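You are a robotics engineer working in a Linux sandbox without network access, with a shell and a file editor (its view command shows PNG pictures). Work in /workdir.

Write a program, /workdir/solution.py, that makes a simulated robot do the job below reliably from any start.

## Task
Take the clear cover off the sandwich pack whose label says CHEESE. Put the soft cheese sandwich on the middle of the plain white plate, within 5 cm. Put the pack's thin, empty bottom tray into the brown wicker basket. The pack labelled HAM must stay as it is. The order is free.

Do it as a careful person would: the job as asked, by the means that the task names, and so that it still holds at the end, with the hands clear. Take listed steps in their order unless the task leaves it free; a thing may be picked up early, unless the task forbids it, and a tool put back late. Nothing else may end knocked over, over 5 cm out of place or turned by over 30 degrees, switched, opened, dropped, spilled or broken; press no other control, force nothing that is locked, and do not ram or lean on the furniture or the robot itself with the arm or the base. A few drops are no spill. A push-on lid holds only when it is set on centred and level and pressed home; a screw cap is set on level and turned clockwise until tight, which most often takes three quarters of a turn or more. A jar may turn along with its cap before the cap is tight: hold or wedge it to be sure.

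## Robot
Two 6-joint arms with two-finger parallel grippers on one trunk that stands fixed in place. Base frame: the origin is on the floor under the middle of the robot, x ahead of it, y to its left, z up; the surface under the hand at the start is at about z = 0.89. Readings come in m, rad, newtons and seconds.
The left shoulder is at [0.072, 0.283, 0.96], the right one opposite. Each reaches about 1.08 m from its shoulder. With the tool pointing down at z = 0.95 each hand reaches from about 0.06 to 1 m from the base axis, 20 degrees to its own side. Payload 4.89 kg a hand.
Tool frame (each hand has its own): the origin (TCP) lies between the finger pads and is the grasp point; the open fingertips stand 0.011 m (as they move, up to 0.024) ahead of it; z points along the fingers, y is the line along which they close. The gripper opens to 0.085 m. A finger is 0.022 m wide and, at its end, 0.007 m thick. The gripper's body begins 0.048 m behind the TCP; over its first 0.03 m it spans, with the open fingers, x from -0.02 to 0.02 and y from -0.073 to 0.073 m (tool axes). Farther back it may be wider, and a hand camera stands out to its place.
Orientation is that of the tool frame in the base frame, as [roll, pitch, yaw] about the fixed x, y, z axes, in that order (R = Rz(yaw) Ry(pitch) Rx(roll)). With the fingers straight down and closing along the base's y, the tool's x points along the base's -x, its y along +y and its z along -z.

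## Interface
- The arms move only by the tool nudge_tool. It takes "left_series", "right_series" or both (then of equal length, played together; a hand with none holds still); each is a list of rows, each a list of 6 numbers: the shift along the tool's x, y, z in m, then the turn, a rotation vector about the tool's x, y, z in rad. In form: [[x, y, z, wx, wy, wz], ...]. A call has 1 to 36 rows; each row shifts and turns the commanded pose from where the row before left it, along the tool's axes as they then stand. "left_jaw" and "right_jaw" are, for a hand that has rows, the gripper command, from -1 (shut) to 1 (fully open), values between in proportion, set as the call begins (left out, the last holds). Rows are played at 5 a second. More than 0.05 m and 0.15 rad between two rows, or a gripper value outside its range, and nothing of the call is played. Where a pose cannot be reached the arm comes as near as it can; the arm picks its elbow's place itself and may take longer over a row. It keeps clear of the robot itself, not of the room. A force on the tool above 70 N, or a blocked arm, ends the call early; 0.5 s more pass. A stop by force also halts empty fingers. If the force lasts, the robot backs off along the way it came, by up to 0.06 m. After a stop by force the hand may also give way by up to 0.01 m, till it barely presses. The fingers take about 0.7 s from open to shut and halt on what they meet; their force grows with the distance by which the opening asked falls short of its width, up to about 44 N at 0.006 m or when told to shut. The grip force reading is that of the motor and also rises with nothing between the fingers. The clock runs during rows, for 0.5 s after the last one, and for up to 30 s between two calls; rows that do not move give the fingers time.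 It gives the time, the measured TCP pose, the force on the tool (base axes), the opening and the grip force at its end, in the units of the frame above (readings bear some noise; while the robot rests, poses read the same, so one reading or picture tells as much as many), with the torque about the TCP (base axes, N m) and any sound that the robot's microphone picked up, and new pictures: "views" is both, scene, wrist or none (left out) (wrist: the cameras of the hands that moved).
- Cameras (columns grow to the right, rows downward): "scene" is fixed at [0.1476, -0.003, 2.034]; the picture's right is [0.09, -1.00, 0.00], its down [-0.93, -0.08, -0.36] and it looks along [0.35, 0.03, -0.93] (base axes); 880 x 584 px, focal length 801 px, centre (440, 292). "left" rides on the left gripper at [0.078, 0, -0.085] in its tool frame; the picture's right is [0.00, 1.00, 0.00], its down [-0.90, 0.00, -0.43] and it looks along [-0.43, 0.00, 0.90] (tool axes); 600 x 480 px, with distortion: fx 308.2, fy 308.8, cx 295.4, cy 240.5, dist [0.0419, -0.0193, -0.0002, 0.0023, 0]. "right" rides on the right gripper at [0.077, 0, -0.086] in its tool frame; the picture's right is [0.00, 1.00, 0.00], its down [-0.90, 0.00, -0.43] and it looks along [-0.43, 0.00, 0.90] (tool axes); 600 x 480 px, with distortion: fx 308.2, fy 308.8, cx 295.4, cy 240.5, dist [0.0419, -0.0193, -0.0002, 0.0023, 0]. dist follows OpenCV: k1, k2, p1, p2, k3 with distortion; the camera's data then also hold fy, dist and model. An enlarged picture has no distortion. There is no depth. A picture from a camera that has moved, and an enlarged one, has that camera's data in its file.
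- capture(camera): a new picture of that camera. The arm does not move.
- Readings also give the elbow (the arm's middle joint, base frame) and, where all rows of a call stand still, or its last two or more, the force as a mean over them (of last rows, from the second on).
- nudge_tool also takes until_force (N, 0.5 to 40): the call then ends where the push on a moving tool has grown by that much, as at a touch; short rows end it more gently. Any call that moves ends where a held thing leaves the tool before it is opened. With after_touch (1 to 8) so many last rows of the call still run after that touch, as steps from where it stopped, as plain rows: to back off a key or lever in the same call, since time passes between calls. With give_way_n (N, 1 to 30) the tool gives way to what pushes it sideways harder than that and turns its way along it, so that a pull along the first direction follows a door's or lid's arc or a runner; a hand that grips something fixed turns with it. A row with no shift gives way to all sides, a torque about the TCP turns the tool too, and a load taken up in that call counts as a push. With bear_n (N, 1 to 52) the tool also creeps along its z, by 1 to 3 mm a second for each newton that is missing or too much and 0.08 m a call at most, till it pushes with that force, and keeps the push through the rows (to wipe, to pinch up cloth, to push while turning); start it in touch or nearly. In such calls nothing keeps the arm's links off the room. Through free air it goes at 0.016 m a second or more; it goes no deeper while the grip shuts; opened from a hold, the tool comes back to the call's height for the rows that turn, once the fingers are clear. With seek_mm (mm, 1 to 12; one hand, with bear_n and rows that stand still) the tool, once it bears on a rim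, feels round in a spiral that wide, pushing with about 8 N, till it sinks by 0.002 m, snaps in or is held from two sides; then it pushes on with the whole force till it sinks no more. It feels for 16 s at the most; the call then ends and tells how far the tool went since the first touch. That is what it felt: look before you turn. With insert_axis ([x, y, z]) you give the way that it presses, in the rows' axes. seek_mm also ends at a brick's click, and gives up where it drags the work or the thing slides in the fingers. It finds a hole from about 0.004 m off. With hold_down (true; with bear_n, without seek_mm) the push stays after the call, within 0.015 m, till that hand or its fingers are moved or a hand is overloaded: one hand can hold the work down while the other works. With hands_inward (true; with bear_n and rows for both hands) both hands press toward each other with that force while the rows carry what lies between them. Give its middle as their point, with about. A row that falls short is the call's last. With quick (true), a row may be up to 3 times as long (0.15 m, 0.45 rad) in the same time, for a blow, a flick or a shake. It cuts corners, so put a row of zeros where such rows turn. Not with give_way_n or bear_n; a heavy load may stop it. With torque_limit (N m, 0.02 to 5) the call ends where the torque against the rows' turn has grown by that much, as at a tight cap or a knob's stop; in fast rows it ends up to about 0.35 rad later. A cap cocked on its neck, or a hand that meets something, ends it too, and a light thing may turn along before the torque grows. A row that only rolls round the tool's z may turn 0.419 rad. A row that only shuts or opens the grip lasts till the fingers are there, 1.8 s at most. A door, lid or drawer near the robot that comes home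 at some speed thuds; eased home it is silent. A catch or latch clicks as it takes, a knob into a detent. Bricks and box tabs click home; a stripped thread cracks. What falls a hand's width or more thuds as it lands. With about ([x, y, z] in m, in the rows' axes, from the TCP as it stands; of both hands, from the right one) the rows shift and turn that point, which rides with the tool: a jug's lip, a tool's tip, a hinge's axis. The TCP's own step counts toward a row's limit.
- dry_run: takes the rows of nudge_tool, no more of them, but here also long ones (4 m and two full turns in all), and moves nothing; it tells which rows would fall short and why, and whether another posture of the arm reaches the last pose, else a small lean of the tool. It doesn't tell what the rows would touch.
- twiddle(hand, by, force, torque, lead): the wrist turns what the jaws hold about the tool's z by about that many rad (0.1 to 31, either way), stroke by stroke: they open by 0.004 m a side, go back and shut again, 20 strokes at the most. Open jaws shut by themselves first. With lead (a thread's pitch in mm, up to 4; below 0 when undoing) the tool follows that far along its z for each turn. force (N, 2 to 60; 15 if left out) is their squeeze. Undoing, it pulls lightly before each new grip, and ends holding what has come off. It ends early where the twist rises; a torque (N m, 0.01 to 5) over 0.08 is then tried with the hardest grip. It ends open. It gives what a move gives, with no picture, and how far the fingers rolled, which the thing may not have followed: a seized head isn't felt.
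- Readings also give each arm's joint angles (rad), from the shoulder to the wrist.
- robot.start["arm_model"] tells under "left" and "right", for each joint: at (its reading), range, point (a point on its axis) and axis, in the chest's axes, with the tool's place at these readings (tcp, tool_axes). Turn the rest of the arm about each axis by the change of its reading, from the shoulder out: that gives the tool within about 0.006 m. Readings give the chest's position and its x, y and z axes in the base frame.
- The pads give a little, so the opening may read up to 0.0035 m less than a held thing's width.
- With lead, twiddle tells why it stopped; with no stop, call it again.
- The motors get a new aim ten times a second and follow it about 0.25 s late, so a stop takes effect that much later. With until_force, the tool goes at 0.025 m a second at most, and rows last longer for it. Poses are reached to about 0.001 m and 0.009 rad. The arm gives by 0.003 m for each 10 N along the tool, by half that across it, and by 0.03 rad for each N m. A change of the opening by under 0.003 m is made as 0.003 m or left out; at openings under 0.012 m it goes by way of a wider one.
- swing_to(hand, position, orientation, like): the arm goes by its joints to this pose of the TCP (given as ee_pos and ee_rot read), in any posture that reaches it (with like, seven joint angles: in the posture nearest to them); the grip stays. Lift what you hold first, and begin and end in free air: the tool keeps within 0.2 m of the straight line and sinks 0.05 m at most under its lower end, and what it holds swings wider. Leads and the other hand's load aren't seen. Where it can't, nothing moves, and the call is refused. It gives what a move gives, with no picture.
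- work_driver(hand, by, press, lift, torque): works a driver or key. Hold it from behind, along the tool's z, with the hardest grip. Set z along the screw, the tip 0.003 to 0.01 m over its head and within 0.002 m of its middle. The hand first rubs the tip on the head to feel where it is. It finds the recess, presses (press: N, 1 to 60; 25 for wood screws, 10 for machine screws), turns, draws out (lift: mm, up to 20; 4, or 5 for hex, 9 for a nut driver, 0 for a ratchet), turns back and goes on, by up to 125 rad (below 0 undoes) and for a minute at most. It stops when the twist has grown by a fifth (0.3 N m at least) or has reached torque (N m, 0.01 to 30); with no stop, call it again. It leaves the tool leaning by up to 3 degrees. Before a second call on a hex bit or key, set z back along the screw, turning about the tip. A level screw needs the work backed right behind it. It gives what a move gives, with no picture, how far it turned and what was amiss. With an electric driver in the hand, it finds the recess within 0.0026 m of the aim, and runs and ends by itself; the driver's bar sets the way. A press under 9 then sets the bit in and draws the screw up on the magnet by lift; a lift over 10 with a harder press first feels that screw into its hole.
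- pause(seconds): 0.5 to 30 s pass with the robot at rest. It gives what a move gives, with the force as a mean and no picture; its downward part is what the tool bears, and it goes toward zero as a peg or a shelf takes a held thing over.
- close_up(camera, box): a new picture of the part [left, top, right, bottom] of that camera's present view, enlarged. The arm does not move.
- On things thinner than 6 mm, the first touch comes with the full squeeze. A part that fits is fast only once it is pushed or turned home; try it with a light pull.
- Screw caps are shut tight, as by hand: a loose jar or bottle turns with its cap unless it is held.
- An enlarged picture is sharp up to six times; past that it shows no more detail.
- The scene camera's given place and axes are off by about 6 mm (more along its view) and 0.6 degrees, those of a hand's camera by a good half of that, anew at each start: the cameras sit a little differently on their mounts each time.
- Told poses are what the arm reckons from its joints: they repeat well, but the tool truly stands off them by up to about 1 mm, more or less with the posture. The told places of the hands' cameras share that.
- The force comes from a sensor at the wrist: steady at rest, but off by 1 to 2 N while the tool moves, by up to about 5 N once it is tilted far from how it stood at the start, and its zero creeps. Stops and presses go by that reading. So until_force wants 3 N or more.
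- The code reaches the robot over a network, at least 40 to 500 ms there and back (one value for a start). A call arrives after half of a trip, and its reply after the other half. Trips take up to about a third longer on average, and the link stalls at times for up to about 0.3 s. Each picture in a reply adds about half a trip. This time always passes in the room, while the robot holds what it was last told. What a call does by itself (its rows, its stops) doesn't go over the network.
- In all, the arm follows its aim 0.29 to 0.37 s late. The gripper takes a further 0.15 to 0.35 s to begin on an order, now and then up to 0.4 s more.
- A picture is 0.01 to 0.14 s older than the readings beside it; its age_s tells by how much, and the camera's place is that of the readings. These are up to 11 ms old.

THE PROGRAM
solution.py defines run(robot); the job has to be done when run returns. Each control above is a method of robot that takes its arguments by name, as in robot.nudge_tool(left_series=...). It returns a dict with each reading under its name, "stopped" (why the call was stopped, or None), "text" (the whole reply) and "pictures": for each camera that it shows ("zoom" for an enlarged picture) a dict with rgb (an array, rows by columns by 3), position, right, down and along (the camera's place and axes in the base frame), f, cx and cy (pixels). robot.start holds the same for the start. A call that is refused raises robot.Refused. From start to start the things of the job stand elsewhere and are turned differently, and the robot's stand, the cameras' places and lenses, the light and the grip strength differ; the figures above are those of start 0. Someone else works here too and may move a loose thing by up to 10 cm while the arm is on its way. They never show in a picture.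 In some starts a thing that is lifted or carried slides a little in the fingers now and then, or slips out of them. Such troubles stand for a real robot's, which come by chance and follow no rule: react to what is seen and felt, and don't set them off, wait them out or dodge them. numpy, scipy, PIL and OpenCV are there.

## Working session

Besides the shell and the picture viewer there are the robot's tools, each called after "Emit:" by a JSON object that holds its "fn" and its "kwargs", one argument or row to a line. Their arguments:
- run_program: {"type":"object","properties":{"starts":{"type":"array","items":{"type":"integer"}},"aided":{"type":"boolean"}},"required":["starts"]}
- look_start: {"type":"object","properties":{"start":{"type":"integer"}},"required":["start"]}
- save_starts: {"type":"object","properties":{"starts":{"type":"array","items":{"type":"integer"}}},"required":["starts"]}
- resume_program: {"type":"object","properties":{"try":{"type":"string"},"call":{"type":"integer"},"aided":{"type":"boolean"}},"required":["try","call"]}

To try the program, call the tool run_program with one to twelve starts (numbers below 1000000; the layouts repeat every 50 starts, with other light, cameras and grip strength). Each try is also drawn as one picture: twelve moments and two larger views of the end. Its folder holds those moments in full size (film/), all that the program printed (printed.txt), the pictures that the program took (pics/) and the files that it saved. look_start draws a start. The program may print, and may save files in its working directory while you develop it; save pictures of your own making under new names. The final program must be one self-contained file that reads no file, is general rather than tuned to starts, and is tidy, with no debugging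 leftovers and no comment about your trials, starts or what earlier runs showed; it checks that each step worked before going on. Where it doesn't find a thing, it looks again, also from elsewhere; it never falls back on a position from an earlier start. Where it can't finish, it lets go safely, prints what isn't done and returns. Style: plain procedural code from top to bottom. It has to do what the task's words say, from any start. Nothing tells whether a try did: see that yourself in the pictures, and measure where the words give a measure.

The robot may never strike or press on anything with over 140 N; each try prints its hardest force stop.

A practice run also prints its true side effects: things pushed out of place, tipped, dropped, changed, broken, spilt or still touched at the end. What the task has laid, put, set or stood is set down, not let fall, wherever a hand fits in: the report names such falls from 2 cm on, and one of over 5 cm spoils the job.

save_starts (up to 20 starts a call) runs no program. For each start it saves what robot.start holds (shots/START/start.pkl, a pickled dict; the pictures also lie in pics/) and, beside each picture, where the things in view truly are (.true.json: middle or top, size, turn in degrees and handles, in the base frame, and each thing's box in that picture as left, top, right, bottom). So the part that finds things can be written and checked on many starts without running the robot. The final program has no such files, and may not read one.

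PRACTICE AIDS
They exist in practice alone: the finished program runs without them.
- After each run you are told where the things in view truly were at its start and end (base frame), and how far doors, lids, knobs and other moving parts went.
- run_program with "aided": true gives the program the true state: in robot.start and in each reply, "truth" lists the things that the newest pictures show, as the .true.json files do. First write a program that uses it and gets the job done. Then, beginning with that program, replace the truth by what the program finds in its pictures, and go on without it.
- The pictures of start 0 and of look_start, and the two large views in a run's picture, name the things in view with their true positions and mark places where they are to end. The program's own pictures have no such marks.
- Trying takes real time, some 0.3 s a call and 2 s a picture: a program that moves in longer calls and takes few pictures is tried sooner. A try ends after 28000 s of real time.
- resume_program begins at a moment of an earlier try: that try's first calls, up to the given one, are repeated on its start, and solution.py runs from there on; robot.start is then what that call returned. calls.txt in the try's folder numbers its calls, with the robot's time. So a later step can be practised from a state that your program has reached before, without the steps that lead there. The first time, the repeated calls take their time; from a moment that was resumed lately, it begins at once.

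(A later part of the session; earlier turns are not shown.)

```bash
cd /workdir && sed -n 700,1040p solution.py
```

```text
def edge_pose(job):
    """Where the pack is to stand for opening: one end over the edge, clear of plate and basket."""
    poses = np.array([(job.edge - OVERHANG + TRAY.size[0], y, 0, TRAY_HEIGHT) for y in np.arange(-0.19, -0.02, 0.01)])
    return poses[np.argmin(20 * crowding(job, COVER, poses, (PLATE, BASKET)) + np.abs(poses[:, 1] - job.home[1]))]


def bring_pack_to_edge(job):
    """Sets the shut pack at the edge with the right hand. Returns its pose there, or None."""
    for _ in range(7):
        pack = locate(job, 'right', COVER)
        if pack is None:
            break
        pack[3] = TRAY_HEIGHT
        note_moved(job, job.view)
        goal = edge_pose(job)
        overhang = job.edge - ahead(pack, -TRAY.size[0])[0]
        if abs(overhang - OVERHANG - 0.002) < 0.008 and same_pose(pack, goal, 0.025, 6):
            return pack
        goal[2] = nearest_yaw(goal[2], pack[2])
        via = via_point(job, 'right', COVER, pack, goal, (PLATE, BASKET))
        if grasp(job, 'right', COVER, pack):
            z = COVER.grip + TRAY_HEIGHT
            if carry(job, 'right', [(pack, z + 0.008), (via, z + 0.008), (goal, z + 0.008)]):
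                lower(job, 'right', goal, z, 0.01, 0.003)
            release(job, 'right', COVER, TRAY_HEIGHT)
    return None


def swing(job, angles, posture):
    """Turns the right hand by its joints to this roll, pitch and yaw (in degrees)."""
    job.now = job.robot.swing_to(hand='right', position=SWING_POINT.tolist(), orientation=np.radians(angles).tolist(),
                                 like=posture)


def at_tray_end(pack, depth, z=TOP - 0.004):
    """The level right hand's pose with its grasp point this deep past the tray's free end."""
    return np.r_[ahead(pack, depth - TRAY.size[0])[:2], z], level(pack[2])


def reach_for_tray_end(job, pack):
    """Turns the right hand level and puts its open fingers round the tray's end, below the cover's flange."""
    move(job, 'right', [(SWING_POINT, upright(0))])
    swing(job, (180, -90, pack[2]), LEVEL_POSTURE)
    job.level_at = pack
    if not move(job, 'right', [at_tray_end(pack, -0.035, CLEAR), at_tray_end(pack, -0.035)], 0.03):
        return False
    if move(job, 'right', [at_tray_end(pack, 0.008)], 0.005, until_force=4):
        return True
    return apart(tool_pose(job, 'right')[0], at_tray_end(pack, 0.008)[0]) < 0.008


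def withdraw_from_tray_end(job):
    """Backs the level right hand off the tray and turns it down again."""
    if job.level_at is not None:
        pack, job.level_at = job.level_at, None
        if job.now['right_finger_gap'] < OPEN - 0.004:
            set_jaws(job, 'right', OPEN)
        move(job, 'right', [at_tray_end(pack, -0.035, job.now['right_ee_pos'][2]), at_tray_end(pack, -0.035, CLEAR),
                            (SWING_POINT, level(pack[2]))], 0.03)
        swing(job, (180, 0, 180), DOWN_POSTURE)
        rest(job, 'right')


def unsnap(job, pack):
    """With the cover in the left hand, grips the tray's end and parts the two; tells whether they came apart."""
    def on_tray():
        return abs(job.now['right_finger_gap'] - TRAY.width) < 0.003 and job.now['right_grasp_force'] > 5

    set_jaws(job, 'right', TRAY.width - 0.004)
    parted = on_tray()
    if parted:
        parted = move(job, 'left', [above('left', pack, COVER.grip + TRAY_HEIGHT + 0.012)], 0.005, until_force=35)
        parted = 'pop' in job.now['text'] or (parted and on_tray() and holds(job, 'left'))
    set_jaws(job, 'right', OPEN)
    return parted


def cover_spot(job):
    """A free place for the cover, as near as can be to where the pack stood."""
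    poses = poses_around(job.home, 0.2, 0.01)
    cost = 30 * (crowding(job, COVER, poses, (PLATE, BASKET, TRAY)) + out_of_reach('left', poses))
    return poses[np.argmin(cost + np.hypot(*(poses - job.home)[:, :2].T))]


def set_cover_aside(job, hand):
    """Carries the loose cover to a free place; tells whether it is then seen to stand clear of the tray."""
    goal, high = cover_spot(job), COVER.grip + TRAY_HEIGHT + 0.072
    if carry(job, hand, [(under_hand(job, hand), high), (goal, high), (goal, COVER.grip + 0.02)]):
        lower(job, hand, goal, COVER.grip - 0.001, 0.015, 0.004)
    release(job, hand, COVER)
    cover = close_in(job, hand, COVER, job.at['cover'])
    if cover is None:
        return False
    job.at['cover'] = cover * (1, 1, 1, 0)
    return distance_to(TRAY, job.at['tray'], place(FLANGE, cover)).min() > 0


def grasp_slanted_cover(job, middle, turn):
    """Grips a cover that lies aslant and lifts it off what it leans on; tells whether the right hand holds it."""
    def over(height, lift=0.0):
        return middle + turn.apply([0, 0, height]) + (0, 0, lift), turn * upright(0)

    grip = COVER.grip - TOP
    if move(job, 'right', [over(grip + 0.05, 0.04), over(grip + 0.05)], 0.02):
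        move(job, 'right', [over(grip)], 0.005, until_force=3.5)
        if np.linalg.norm(tool_pose(job, 'right')[0] - over(grip)[0]) < 0.006:
            set_jaws(job, 'right', COVER.width - 0.006)
            if holds(job, 'right') and move(job, 'right', [over(grip, 0.06)], 0.02):
                return True
            set_jaws(job, 'right', OPEN)
    move(job, 'right', [over(grip + 0.05, 0.04)], 0.02)
    return False


def clear_fallen_cover(job, pack):
    """Deals with a cover that has slipped from the hand; tells whether the sandwich then stands free of it."""
    guess = ahead(pack, 0.07)
    for _ in range(6):
        middle, turn, fit = fit_loose_cover(view_from(job, 'right', guess, TOP + 0.19), pack)
        sure = fit > 0.53 and apart(middle, guess) < 0.015
        guess = np.r_[middle[:2], 0, 0]
        if sure and apart(middle, pack) < 0.012:
            job.at['cover'] = pack
            return False
        if sure and grasp_slanted_cover(job, middle, turn) and set_cover_aside(job, 'right'):
            return True
    return close_in(job, 'right', SANDWICH, pack) is not None


def take_cover_off(job):
    for _ in range(5):
        pack = bring_pack_to_edge(job)
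        if pack is None:
            return False
        job.at['tray'], job.at['sandwich'] = pack * (1, 1, 1, 0), pack
        parted = done = False
        if reach_for_tray_end(job, pack):
            seen = close_in(job, 'left', COVER, pack)
            note_moved(job, job.view)
            if seen is not None and same_pose(seen, pack, 0.007) and grasp(job, 'left', COVER, pack):
                parted = unsnap(job, pack)
                if parted:
                    done = set_cover_aside(job, 'left')
                else:
                    lower(job, 'left', pack, COVER.grip + TRAY_HEIGHT, 0.01, 0.004)
                    release(job, 'left', COVER, TRAY_HEIGHT)
        rest(job, 'left')
        withdraw_from_tray_end(job)
        if parted and not done:
            done = clear_fallen_cover(job, pack)
            rest(job, 'right')
        if done:
            return True
    return False


# ------------------------------------------------------------------ the sandwich

def support_height(job, at):
    """How high above the counter the sandwich stands, or has to be gripped, at this place."""
    if distance_to(TRAY, job.at['tray'], at) < 0:
        return TRAY_HEIGHT
    return PLATE_FLOOR if distance_to(PLATE, job.at['plate'], at) < 0.06 else 0.0


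def put_sandwich_on_plate(job):
    for _ in range(7):
        plate = locate(job, 'left', PLATE)
        sandwich = None if plate is None else locate(job, 'left', SANDWICH)
        if sandwich is None:
            return False
        if apart(sandwich, plate) < 0.03:
            return True
        sandwich[3] = support_height(job, sandwich)
        goal, high = np.r_[plate[:2], sandwich[2], 0], SANDWICH.grip + 0.036
        via = via_point(job, 'left', SANDWICH, sandwich, goal, (COVER, BASKET))
        if grasp(job, 'left', SANDWICH, sandwich):
            stops = [(sandwich, high), (via, high), (goal, high)]
            for _ in range(3):
                if not carry(job, 'left', stops, views='wrist'):
                    break
                plate = spot(picture(job, 'left', job.now), PLATE, goal, 0.12)
                if plate is None or apart(plate, goal) < 0.012:
                    break
                goal = np.r_[plate[:2], goal[2:]]
                stops = [(goal, high)]
            if holds(job, 'left'):
                lower(job, 'left', goal, SANDWICH.grip + PLATE_FLOOR - 0.002, 0.015, 0.003)
            release(job, 'left', SANDWICH, PLATE_FLOOR, opening=0.075)
    return False


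# ------------------------------------------------------------------ the tray

def rising_spot(job, tray, basket):
    """Where the tray is raised on its way to the basket: well back from the edge and with room round it."""
    poses = poses_around(tray, 0.2, 0.01)
    shares = np.linspace(0.2, 1, 5)[:, None, None]
    lack = crowding(job, TRAY, tray + shares * (poses - tray), (COVER, BASKET, PLATE)).mean(0)
    way = np.hypot(*(poses - tray)[:, :2].T) * 1.2 + np.hypot(*(poses - basket)[:, :2].T)
    return poses[np.argmin(way + 30 * lack + 5 * np.maximum(job.edge + 0.09 - poses[:, 0], 0))]


def tray_hold(job, tray):
    """How far behind its middle and how much deeper the tray is gripped, or None where the hand has no room.

    An end that sticks out over the edge gives the safest hold, for there the fingers reach down past the tray.
    """
    end = TRAY.size[0] - 0.02
    if place([(0.011 - end, -0.05), (0.011 - end, 0.05)], tray)[:, 0].max() < job.edge - 0.003:
        return end, 0.015
    for back in (0.0, end, -end):
        if lack_of_room(job, HAND, ahead(tray, -back), (BASKET, COVER), 0.008) == 0:
            return back, 0.0
    return None


def push_tray_free(job, tray):
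    """With the shut fingers, pushes a tray that lies hard by something along its length into the open."""
    def finger_at(at, length):
        return np.r_[ahead(at, -np.sign(length) * (TRAY.size[0] + 0.025))[:2], nearest_yaw(at[2] + 90), 0]

    def cost(length):
        goal = ahead(tray, length)
        lack = lack_of_room(job, HAND, finger_at(tray, length), (BASKET, COVER), 0.005)
        return 30 * (lack + crowding(job, TRAY, goal, (BASKET, COVER, PLATE))) + abs(length) + apart(goal, job.home)

    set_jaws(job, 'right', 0)
    for length in sorted((min(way * np.arange(0.04, 0.25, 0.02), key=cost) for way in (1, -1)), key=cost):
        start, z = finger_at(tray, length), TOP + 0.026
        if travel(job, 'right', start, CLEAR) and lower(job, 'right', start, z, 0.003):
            job.at['tray'] = ahead(tray, length)
            end = finger_at(ahead(tray, length + np.sign(length) * 0.018), length)
            move(job, 'right', [above('right', end, z)], 0.005, until_force=5)
            break
    travel(job, 'right', under_hand(job, 'right'), CLEAR)
    set_jaws(job, 'right', OPEN)


def lower_aslant(job, hold):
    """Where the forearm has met something on its right, sets the tray down with the wrist leaning away from that."""
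    for lean in (0.17, 0.34):
        slant = Rotation.from_rotvec([-0.8 * lean, -0.6 * lean, 0])
        foot = hold + (0.04 * lean, -0.055 * lean, 0, 0)    # keeps the hand's body between the basket's walls
        high, low = [(position, slant * rotation) for position, rotation in
                     (above('right', foot, z) for z in (OVER_RIM, TRAY.grip + BASKET_FLOOR))]
        move(job, 'right', [above('right', under_hand(job, 'right'), CLEAR), high], 0.02)
        move(job, 'right', [low], 0.005, until_force=3.5)
        if not stopped_as(job, 'blocked'):
            break


def lower_tray_into_basket(job, basket, back):
    """With the tray over the basket, follows the basket if it has been moved and sets the tray on its floor."""
    for _ in range(5):
        seen, hold = spot(picture(job, 'right', job.now), BASKET, basket, 0.12), ahead(basket, -back)
        if seen is not None and same_pose(seen, basket, 0.008, 3):
            down = (carry(job, 'right', [(hold, TRAY.grip + 0.112)], views='wrist') and
                    still_there(job, 'right', BASKET, basket) and
                    lower(job, 'right', hold, TRAY.grip + BASKET_FLOOR - 0.003, 0.018))
            if stopped_as(job, 'blocked') and holds(job, 'right'):
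                lower_aslant(job, hold)
                return
            if down:
                return
            stops = [(under_hand(job, 'right'), OVER_RIM), (hold, OVER_RIM)]
        elif seen is not None:
            basket = job.at['basket'] = np.r_[seen[:2], nearest_yaw(seen[2], basket[2]), 0]
            stops = [(ahead(basket, -back), OVER_RIM)]
        else:
            stops = [(ahead(basket, -0.035), BASKET.view)]
        if not holds(job, 'right') or not carry(job, 'right', stops, views='wrist'):
            return
    if carry(job, 'right', [(ahead(basket, -back), OVER_RIM)]):
        lower(job, 'right', ahead(basket, -back), TRAY.grip, 0.02)


def put_tray_in_basket(job):
    for _ in range(9):
        basket = locate(job, 'right', BASKET)
        if basket is None:
            return False
        if shows_tray_inside(job.view, basket):
            return True
        tray = locate(job, 'right', TRAY)
        if tray is None:
            return False
        tray[3] = basket[3] = 0.0
        basket[2] = nearest_yaw(basket[2], -45)    # so the hand, behind the tray's middle, is on the near left side
        note_moved(job, job.view)
        rise, hold = rising_spot(job, tray, basket), tray_hold(job, tray)
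        if hold is None:
            push_tray_free(job, tray)
        elif grasp(job, 'right', TRAY, tray, *hold):
            stops = [(tray, TRAY.grip + 0.012), (rise, TRAY.grip + 0.012), (rise, OVER_RIM),
                     ((rise + basket) / 2, OVER_RIM), (basket, OVER_RIM)]
            if carry(job, 'right', [(ahead(at, -hold[0]), z) for at, z in stops], views='wrist'):
                lower_tray_into_basket(job, basket, hold[0])
            release(job, 'right', TRAY, opening=0.080)
    return False


# ------------------------------------------------------------------ the job

def clear_hands(job):
    """Sets down whatever is still held and takes both hands away from the things."""
    if job.level_at is not None:
        set_jaws(job, 'right', OPEN)
    for hand in ('left', 'right'):
        if hand == 'right':
            withdraw_from_tray_end(job)
        if job.now[hand + '_finger_gap'] < OPEN - 0.004:
            if holds(job, hand):
                lower(job, hand, under_hand(job, hand), TRAY.grip, 1.0)
            set_jaws(job, hand, OPEN)
        rest(job, hand)


def run(robot):
    job = SimpleNamespace(robot=robot, now=robot.start, at={}, cast={}, level_at=None,
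                          mount={camera: np.zeros(3) for camera in ('scene', 'left', 'right')})
    to_do = ['take the cover off the CHEESE pack', 'put the sandwich on the plate', 'put the tray into the basket']
    try:
        if survey(job) and take_cover_off(job):
            to_do.pop(0)
            if put_sandwich_on_plate(job):
                to_do.pop(0)
                rest(job, 'left')
                if put_tray_in_basket(job):
                    to_do.pop(0)
    except robot.Refused as refusal:
        print('The robot refused a call:', refusal)
    clear_hands(job)
    print('Not done: ' + '; '.join(to_do) + '.' if to_do else 'The job is done.')
```

View /tmp/a.png

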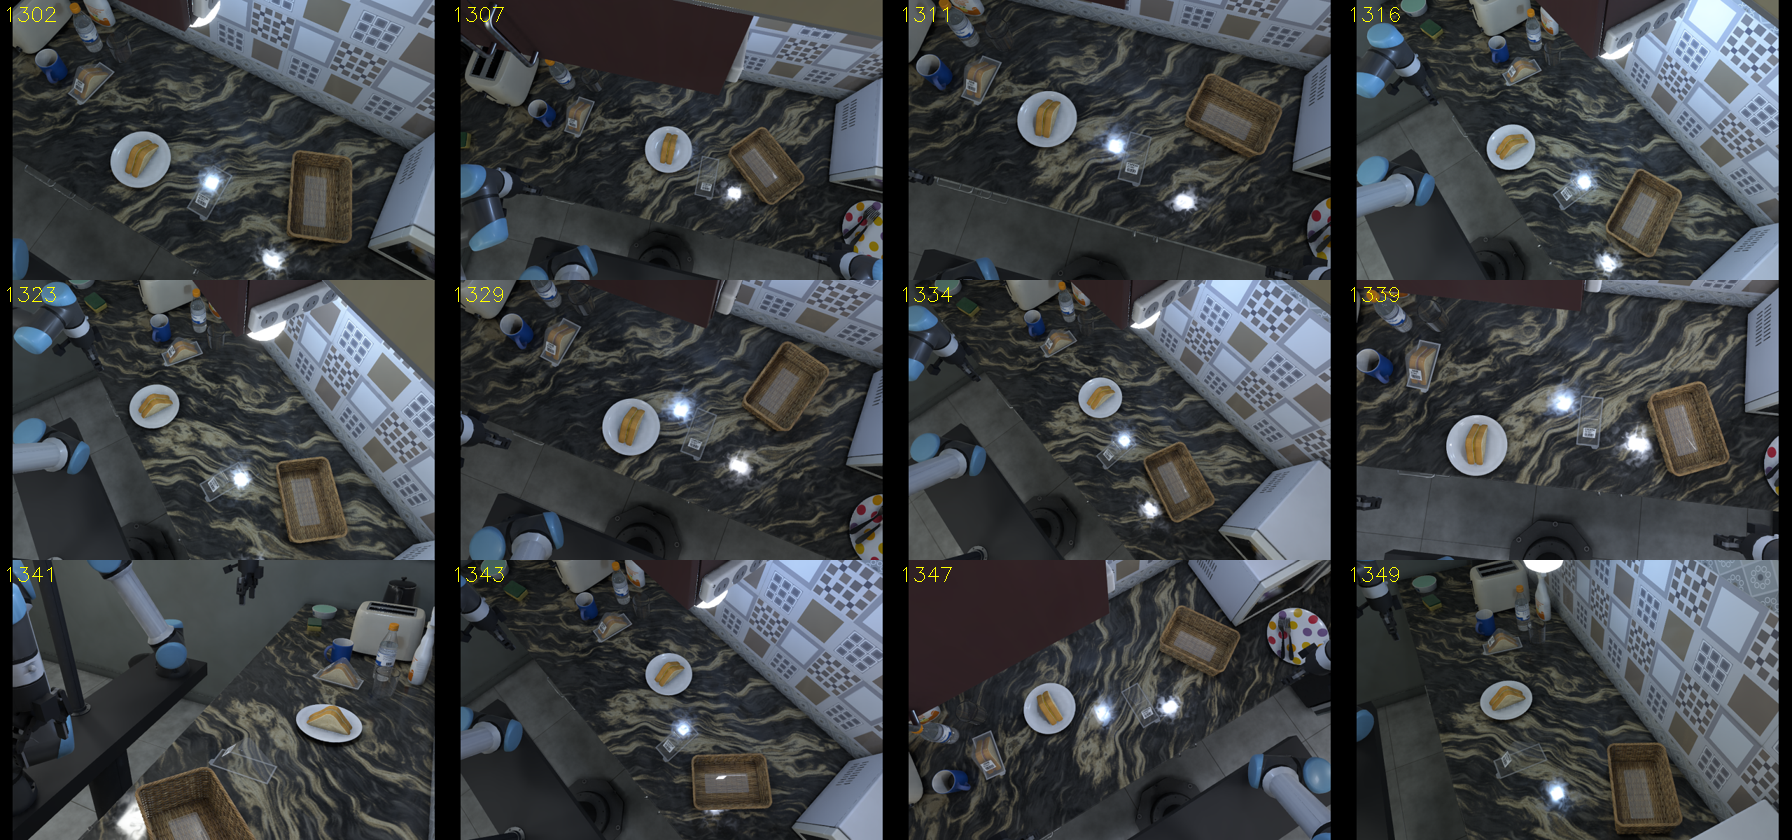

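View /tmp/b.png

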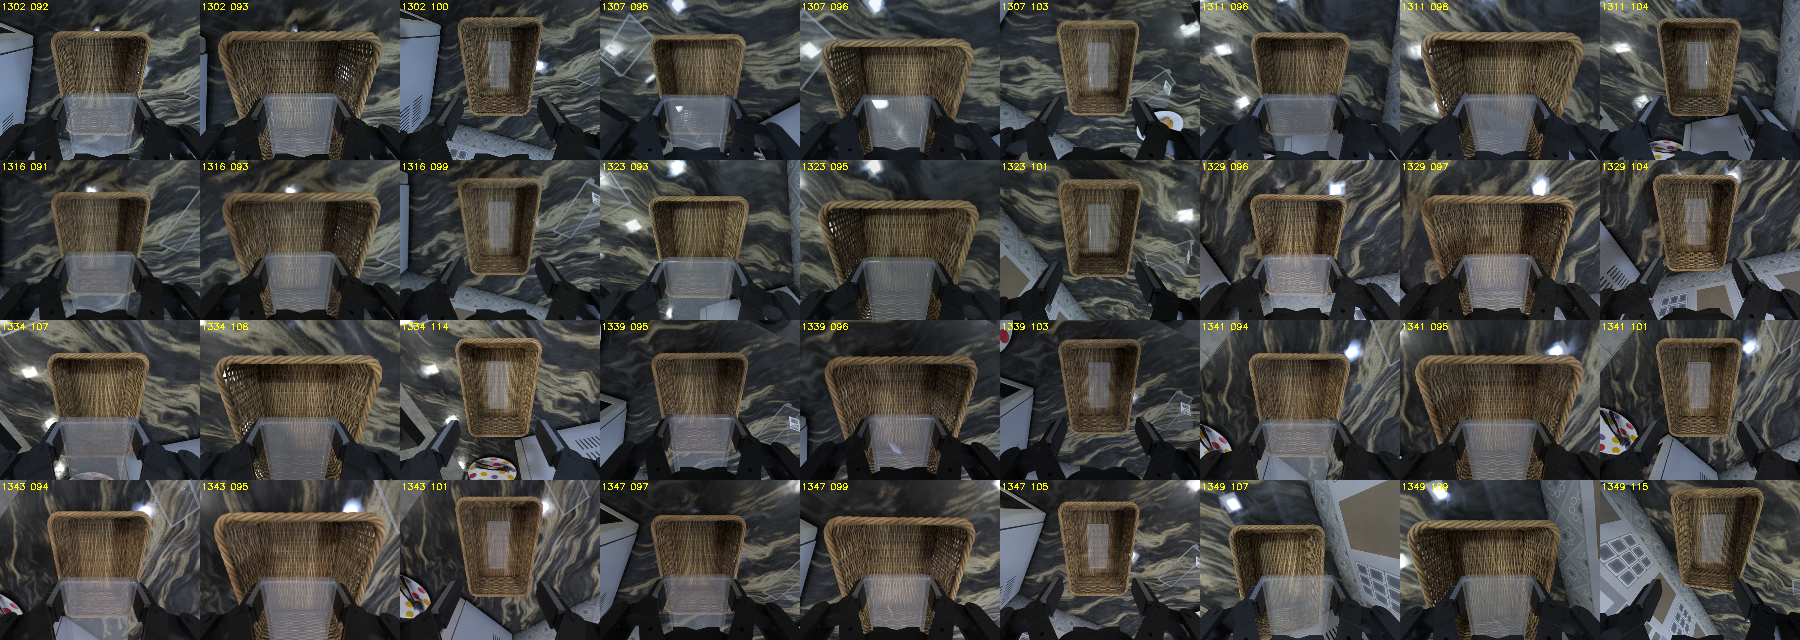

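```bash
cd /workdir && cat t30.py; python3 - <<'E'
from PIL import Image, ImageDraw
import glob,os
rows=[]
for r in ['061_start1334','061_start1349','060_start1205']:
    fs=sorted(glob.glob(f'runs/{r}/pics/*_right.png'))
    fs=[f for f in fs if 24<=int(os.path.basename(f)[:3])<=52]
    rows.append(fs); print(r,[os.path.basename(f) for f in fs])
W=max(map(len,rows))
im=Image.new('RGB',(W*320,256*len(rows)))
for i,fs in enumerate(rows):
    for j,f in enumerate(fs):
        t=Image.open(f).convert('RGB').resize((320,256)); ImageDraw.Draw(t).text((4,4),f[5:],fill=(255,0,0)); im.paste(t,(j*320,i*256))
im.save('/tmp/c.png')
E
```

```text
import sys,glob,json
from ds2 import *
from PIL import Image
ends=[];hands=[]
for r in sorted(glob.glob(f'runs/{sys.argv[1]}_*')):
    ends.append(lab(np.array(Image.open(sorted(glob.glob(r+'/film/*.png'))[-1]).convert('RGB').resize((448,280))),r[14:]))
    f=sorted(glob.glob(r+'/pics/*_right.png'))[-3:]
    hands.append(np.hstack([lab(np.array(Image.open(x).convert('RGB')),r[14:]+' '+x[-13:-10])[::3,::3] for x in f]))
    T=[float(l.split()[1]) for l in open(r+'/calls.txt')]
    print(r[14:],len(T),np.diff(T)[-10:].round(1))
while len(ends)<12: ends.append(ends[0]*0); hands.append(hands[0]*0)
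Image.fromarray(np.vstack([np.hstack(ends[i:i+4]) for i in (0,4,8)])).save('/tmp/a.png')
Image.fromarray(np.vstack([np.hstack(hands[i:i+3]) for i in (0,3,6,9)])).save('/tmp/b.png')
061_start1334 ['026_right.png', '028_right.png', '037_right.png', '038_right.png', '039_right.png', '049_right.png']
061_start1349 ['026_right.png', '028_right.png', '037_right.png', '038_right.png', '039_right.png', '049_right.png']
060_start1205 ['026_right.png', '027_right.png', '037_right.png', '038_right.png', '039_right.png', '048_right.png']
```

View /tmp/c.png

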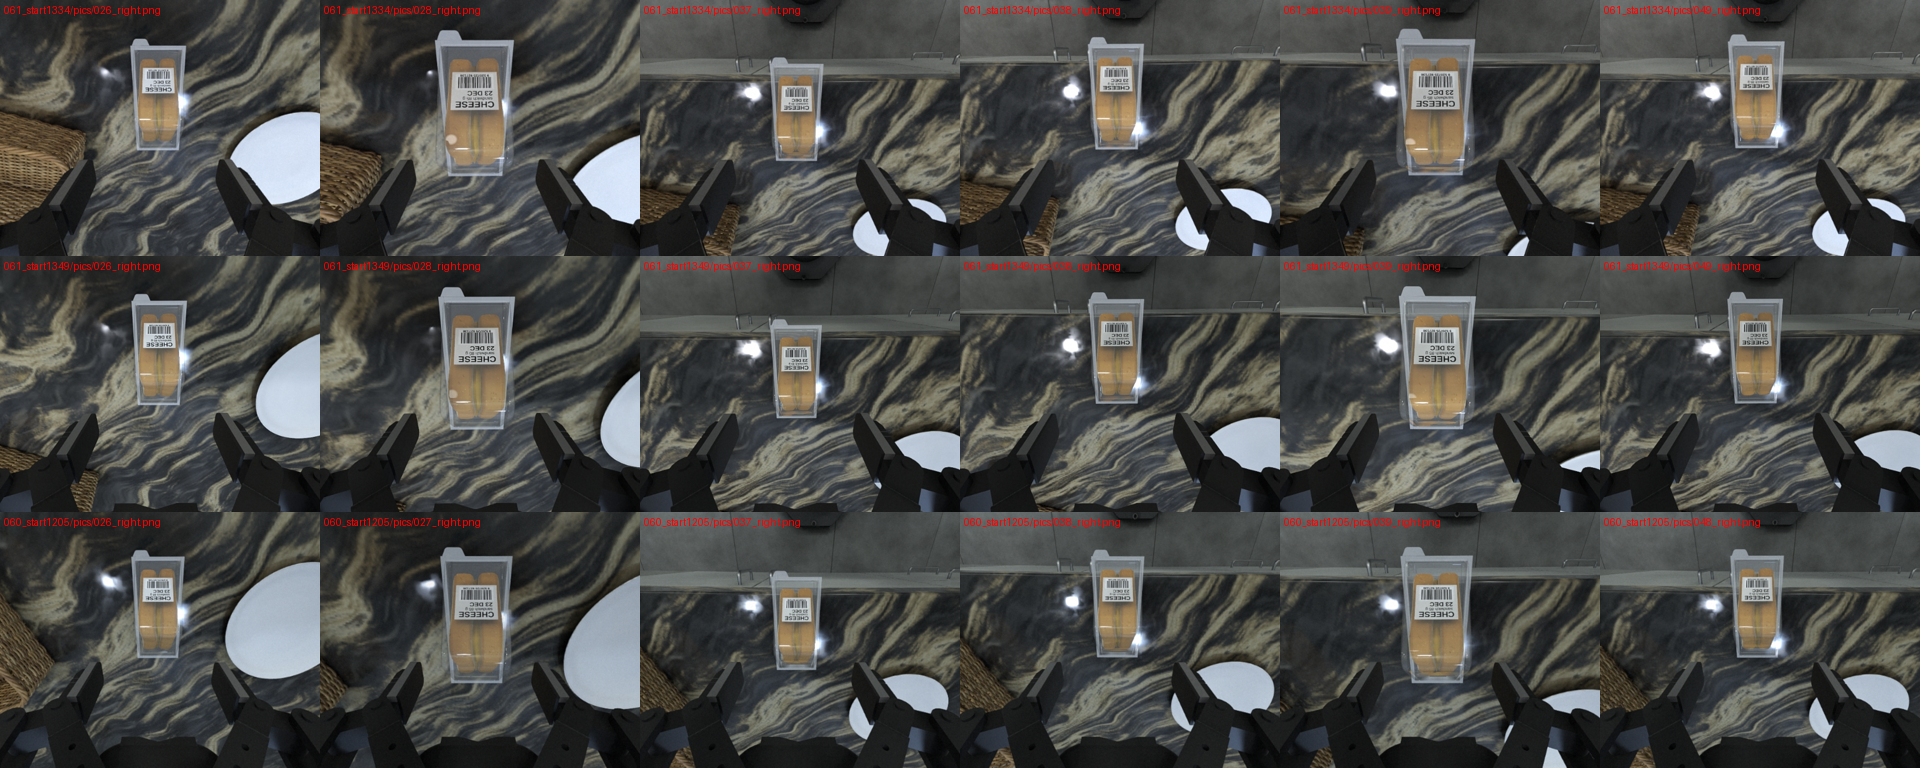

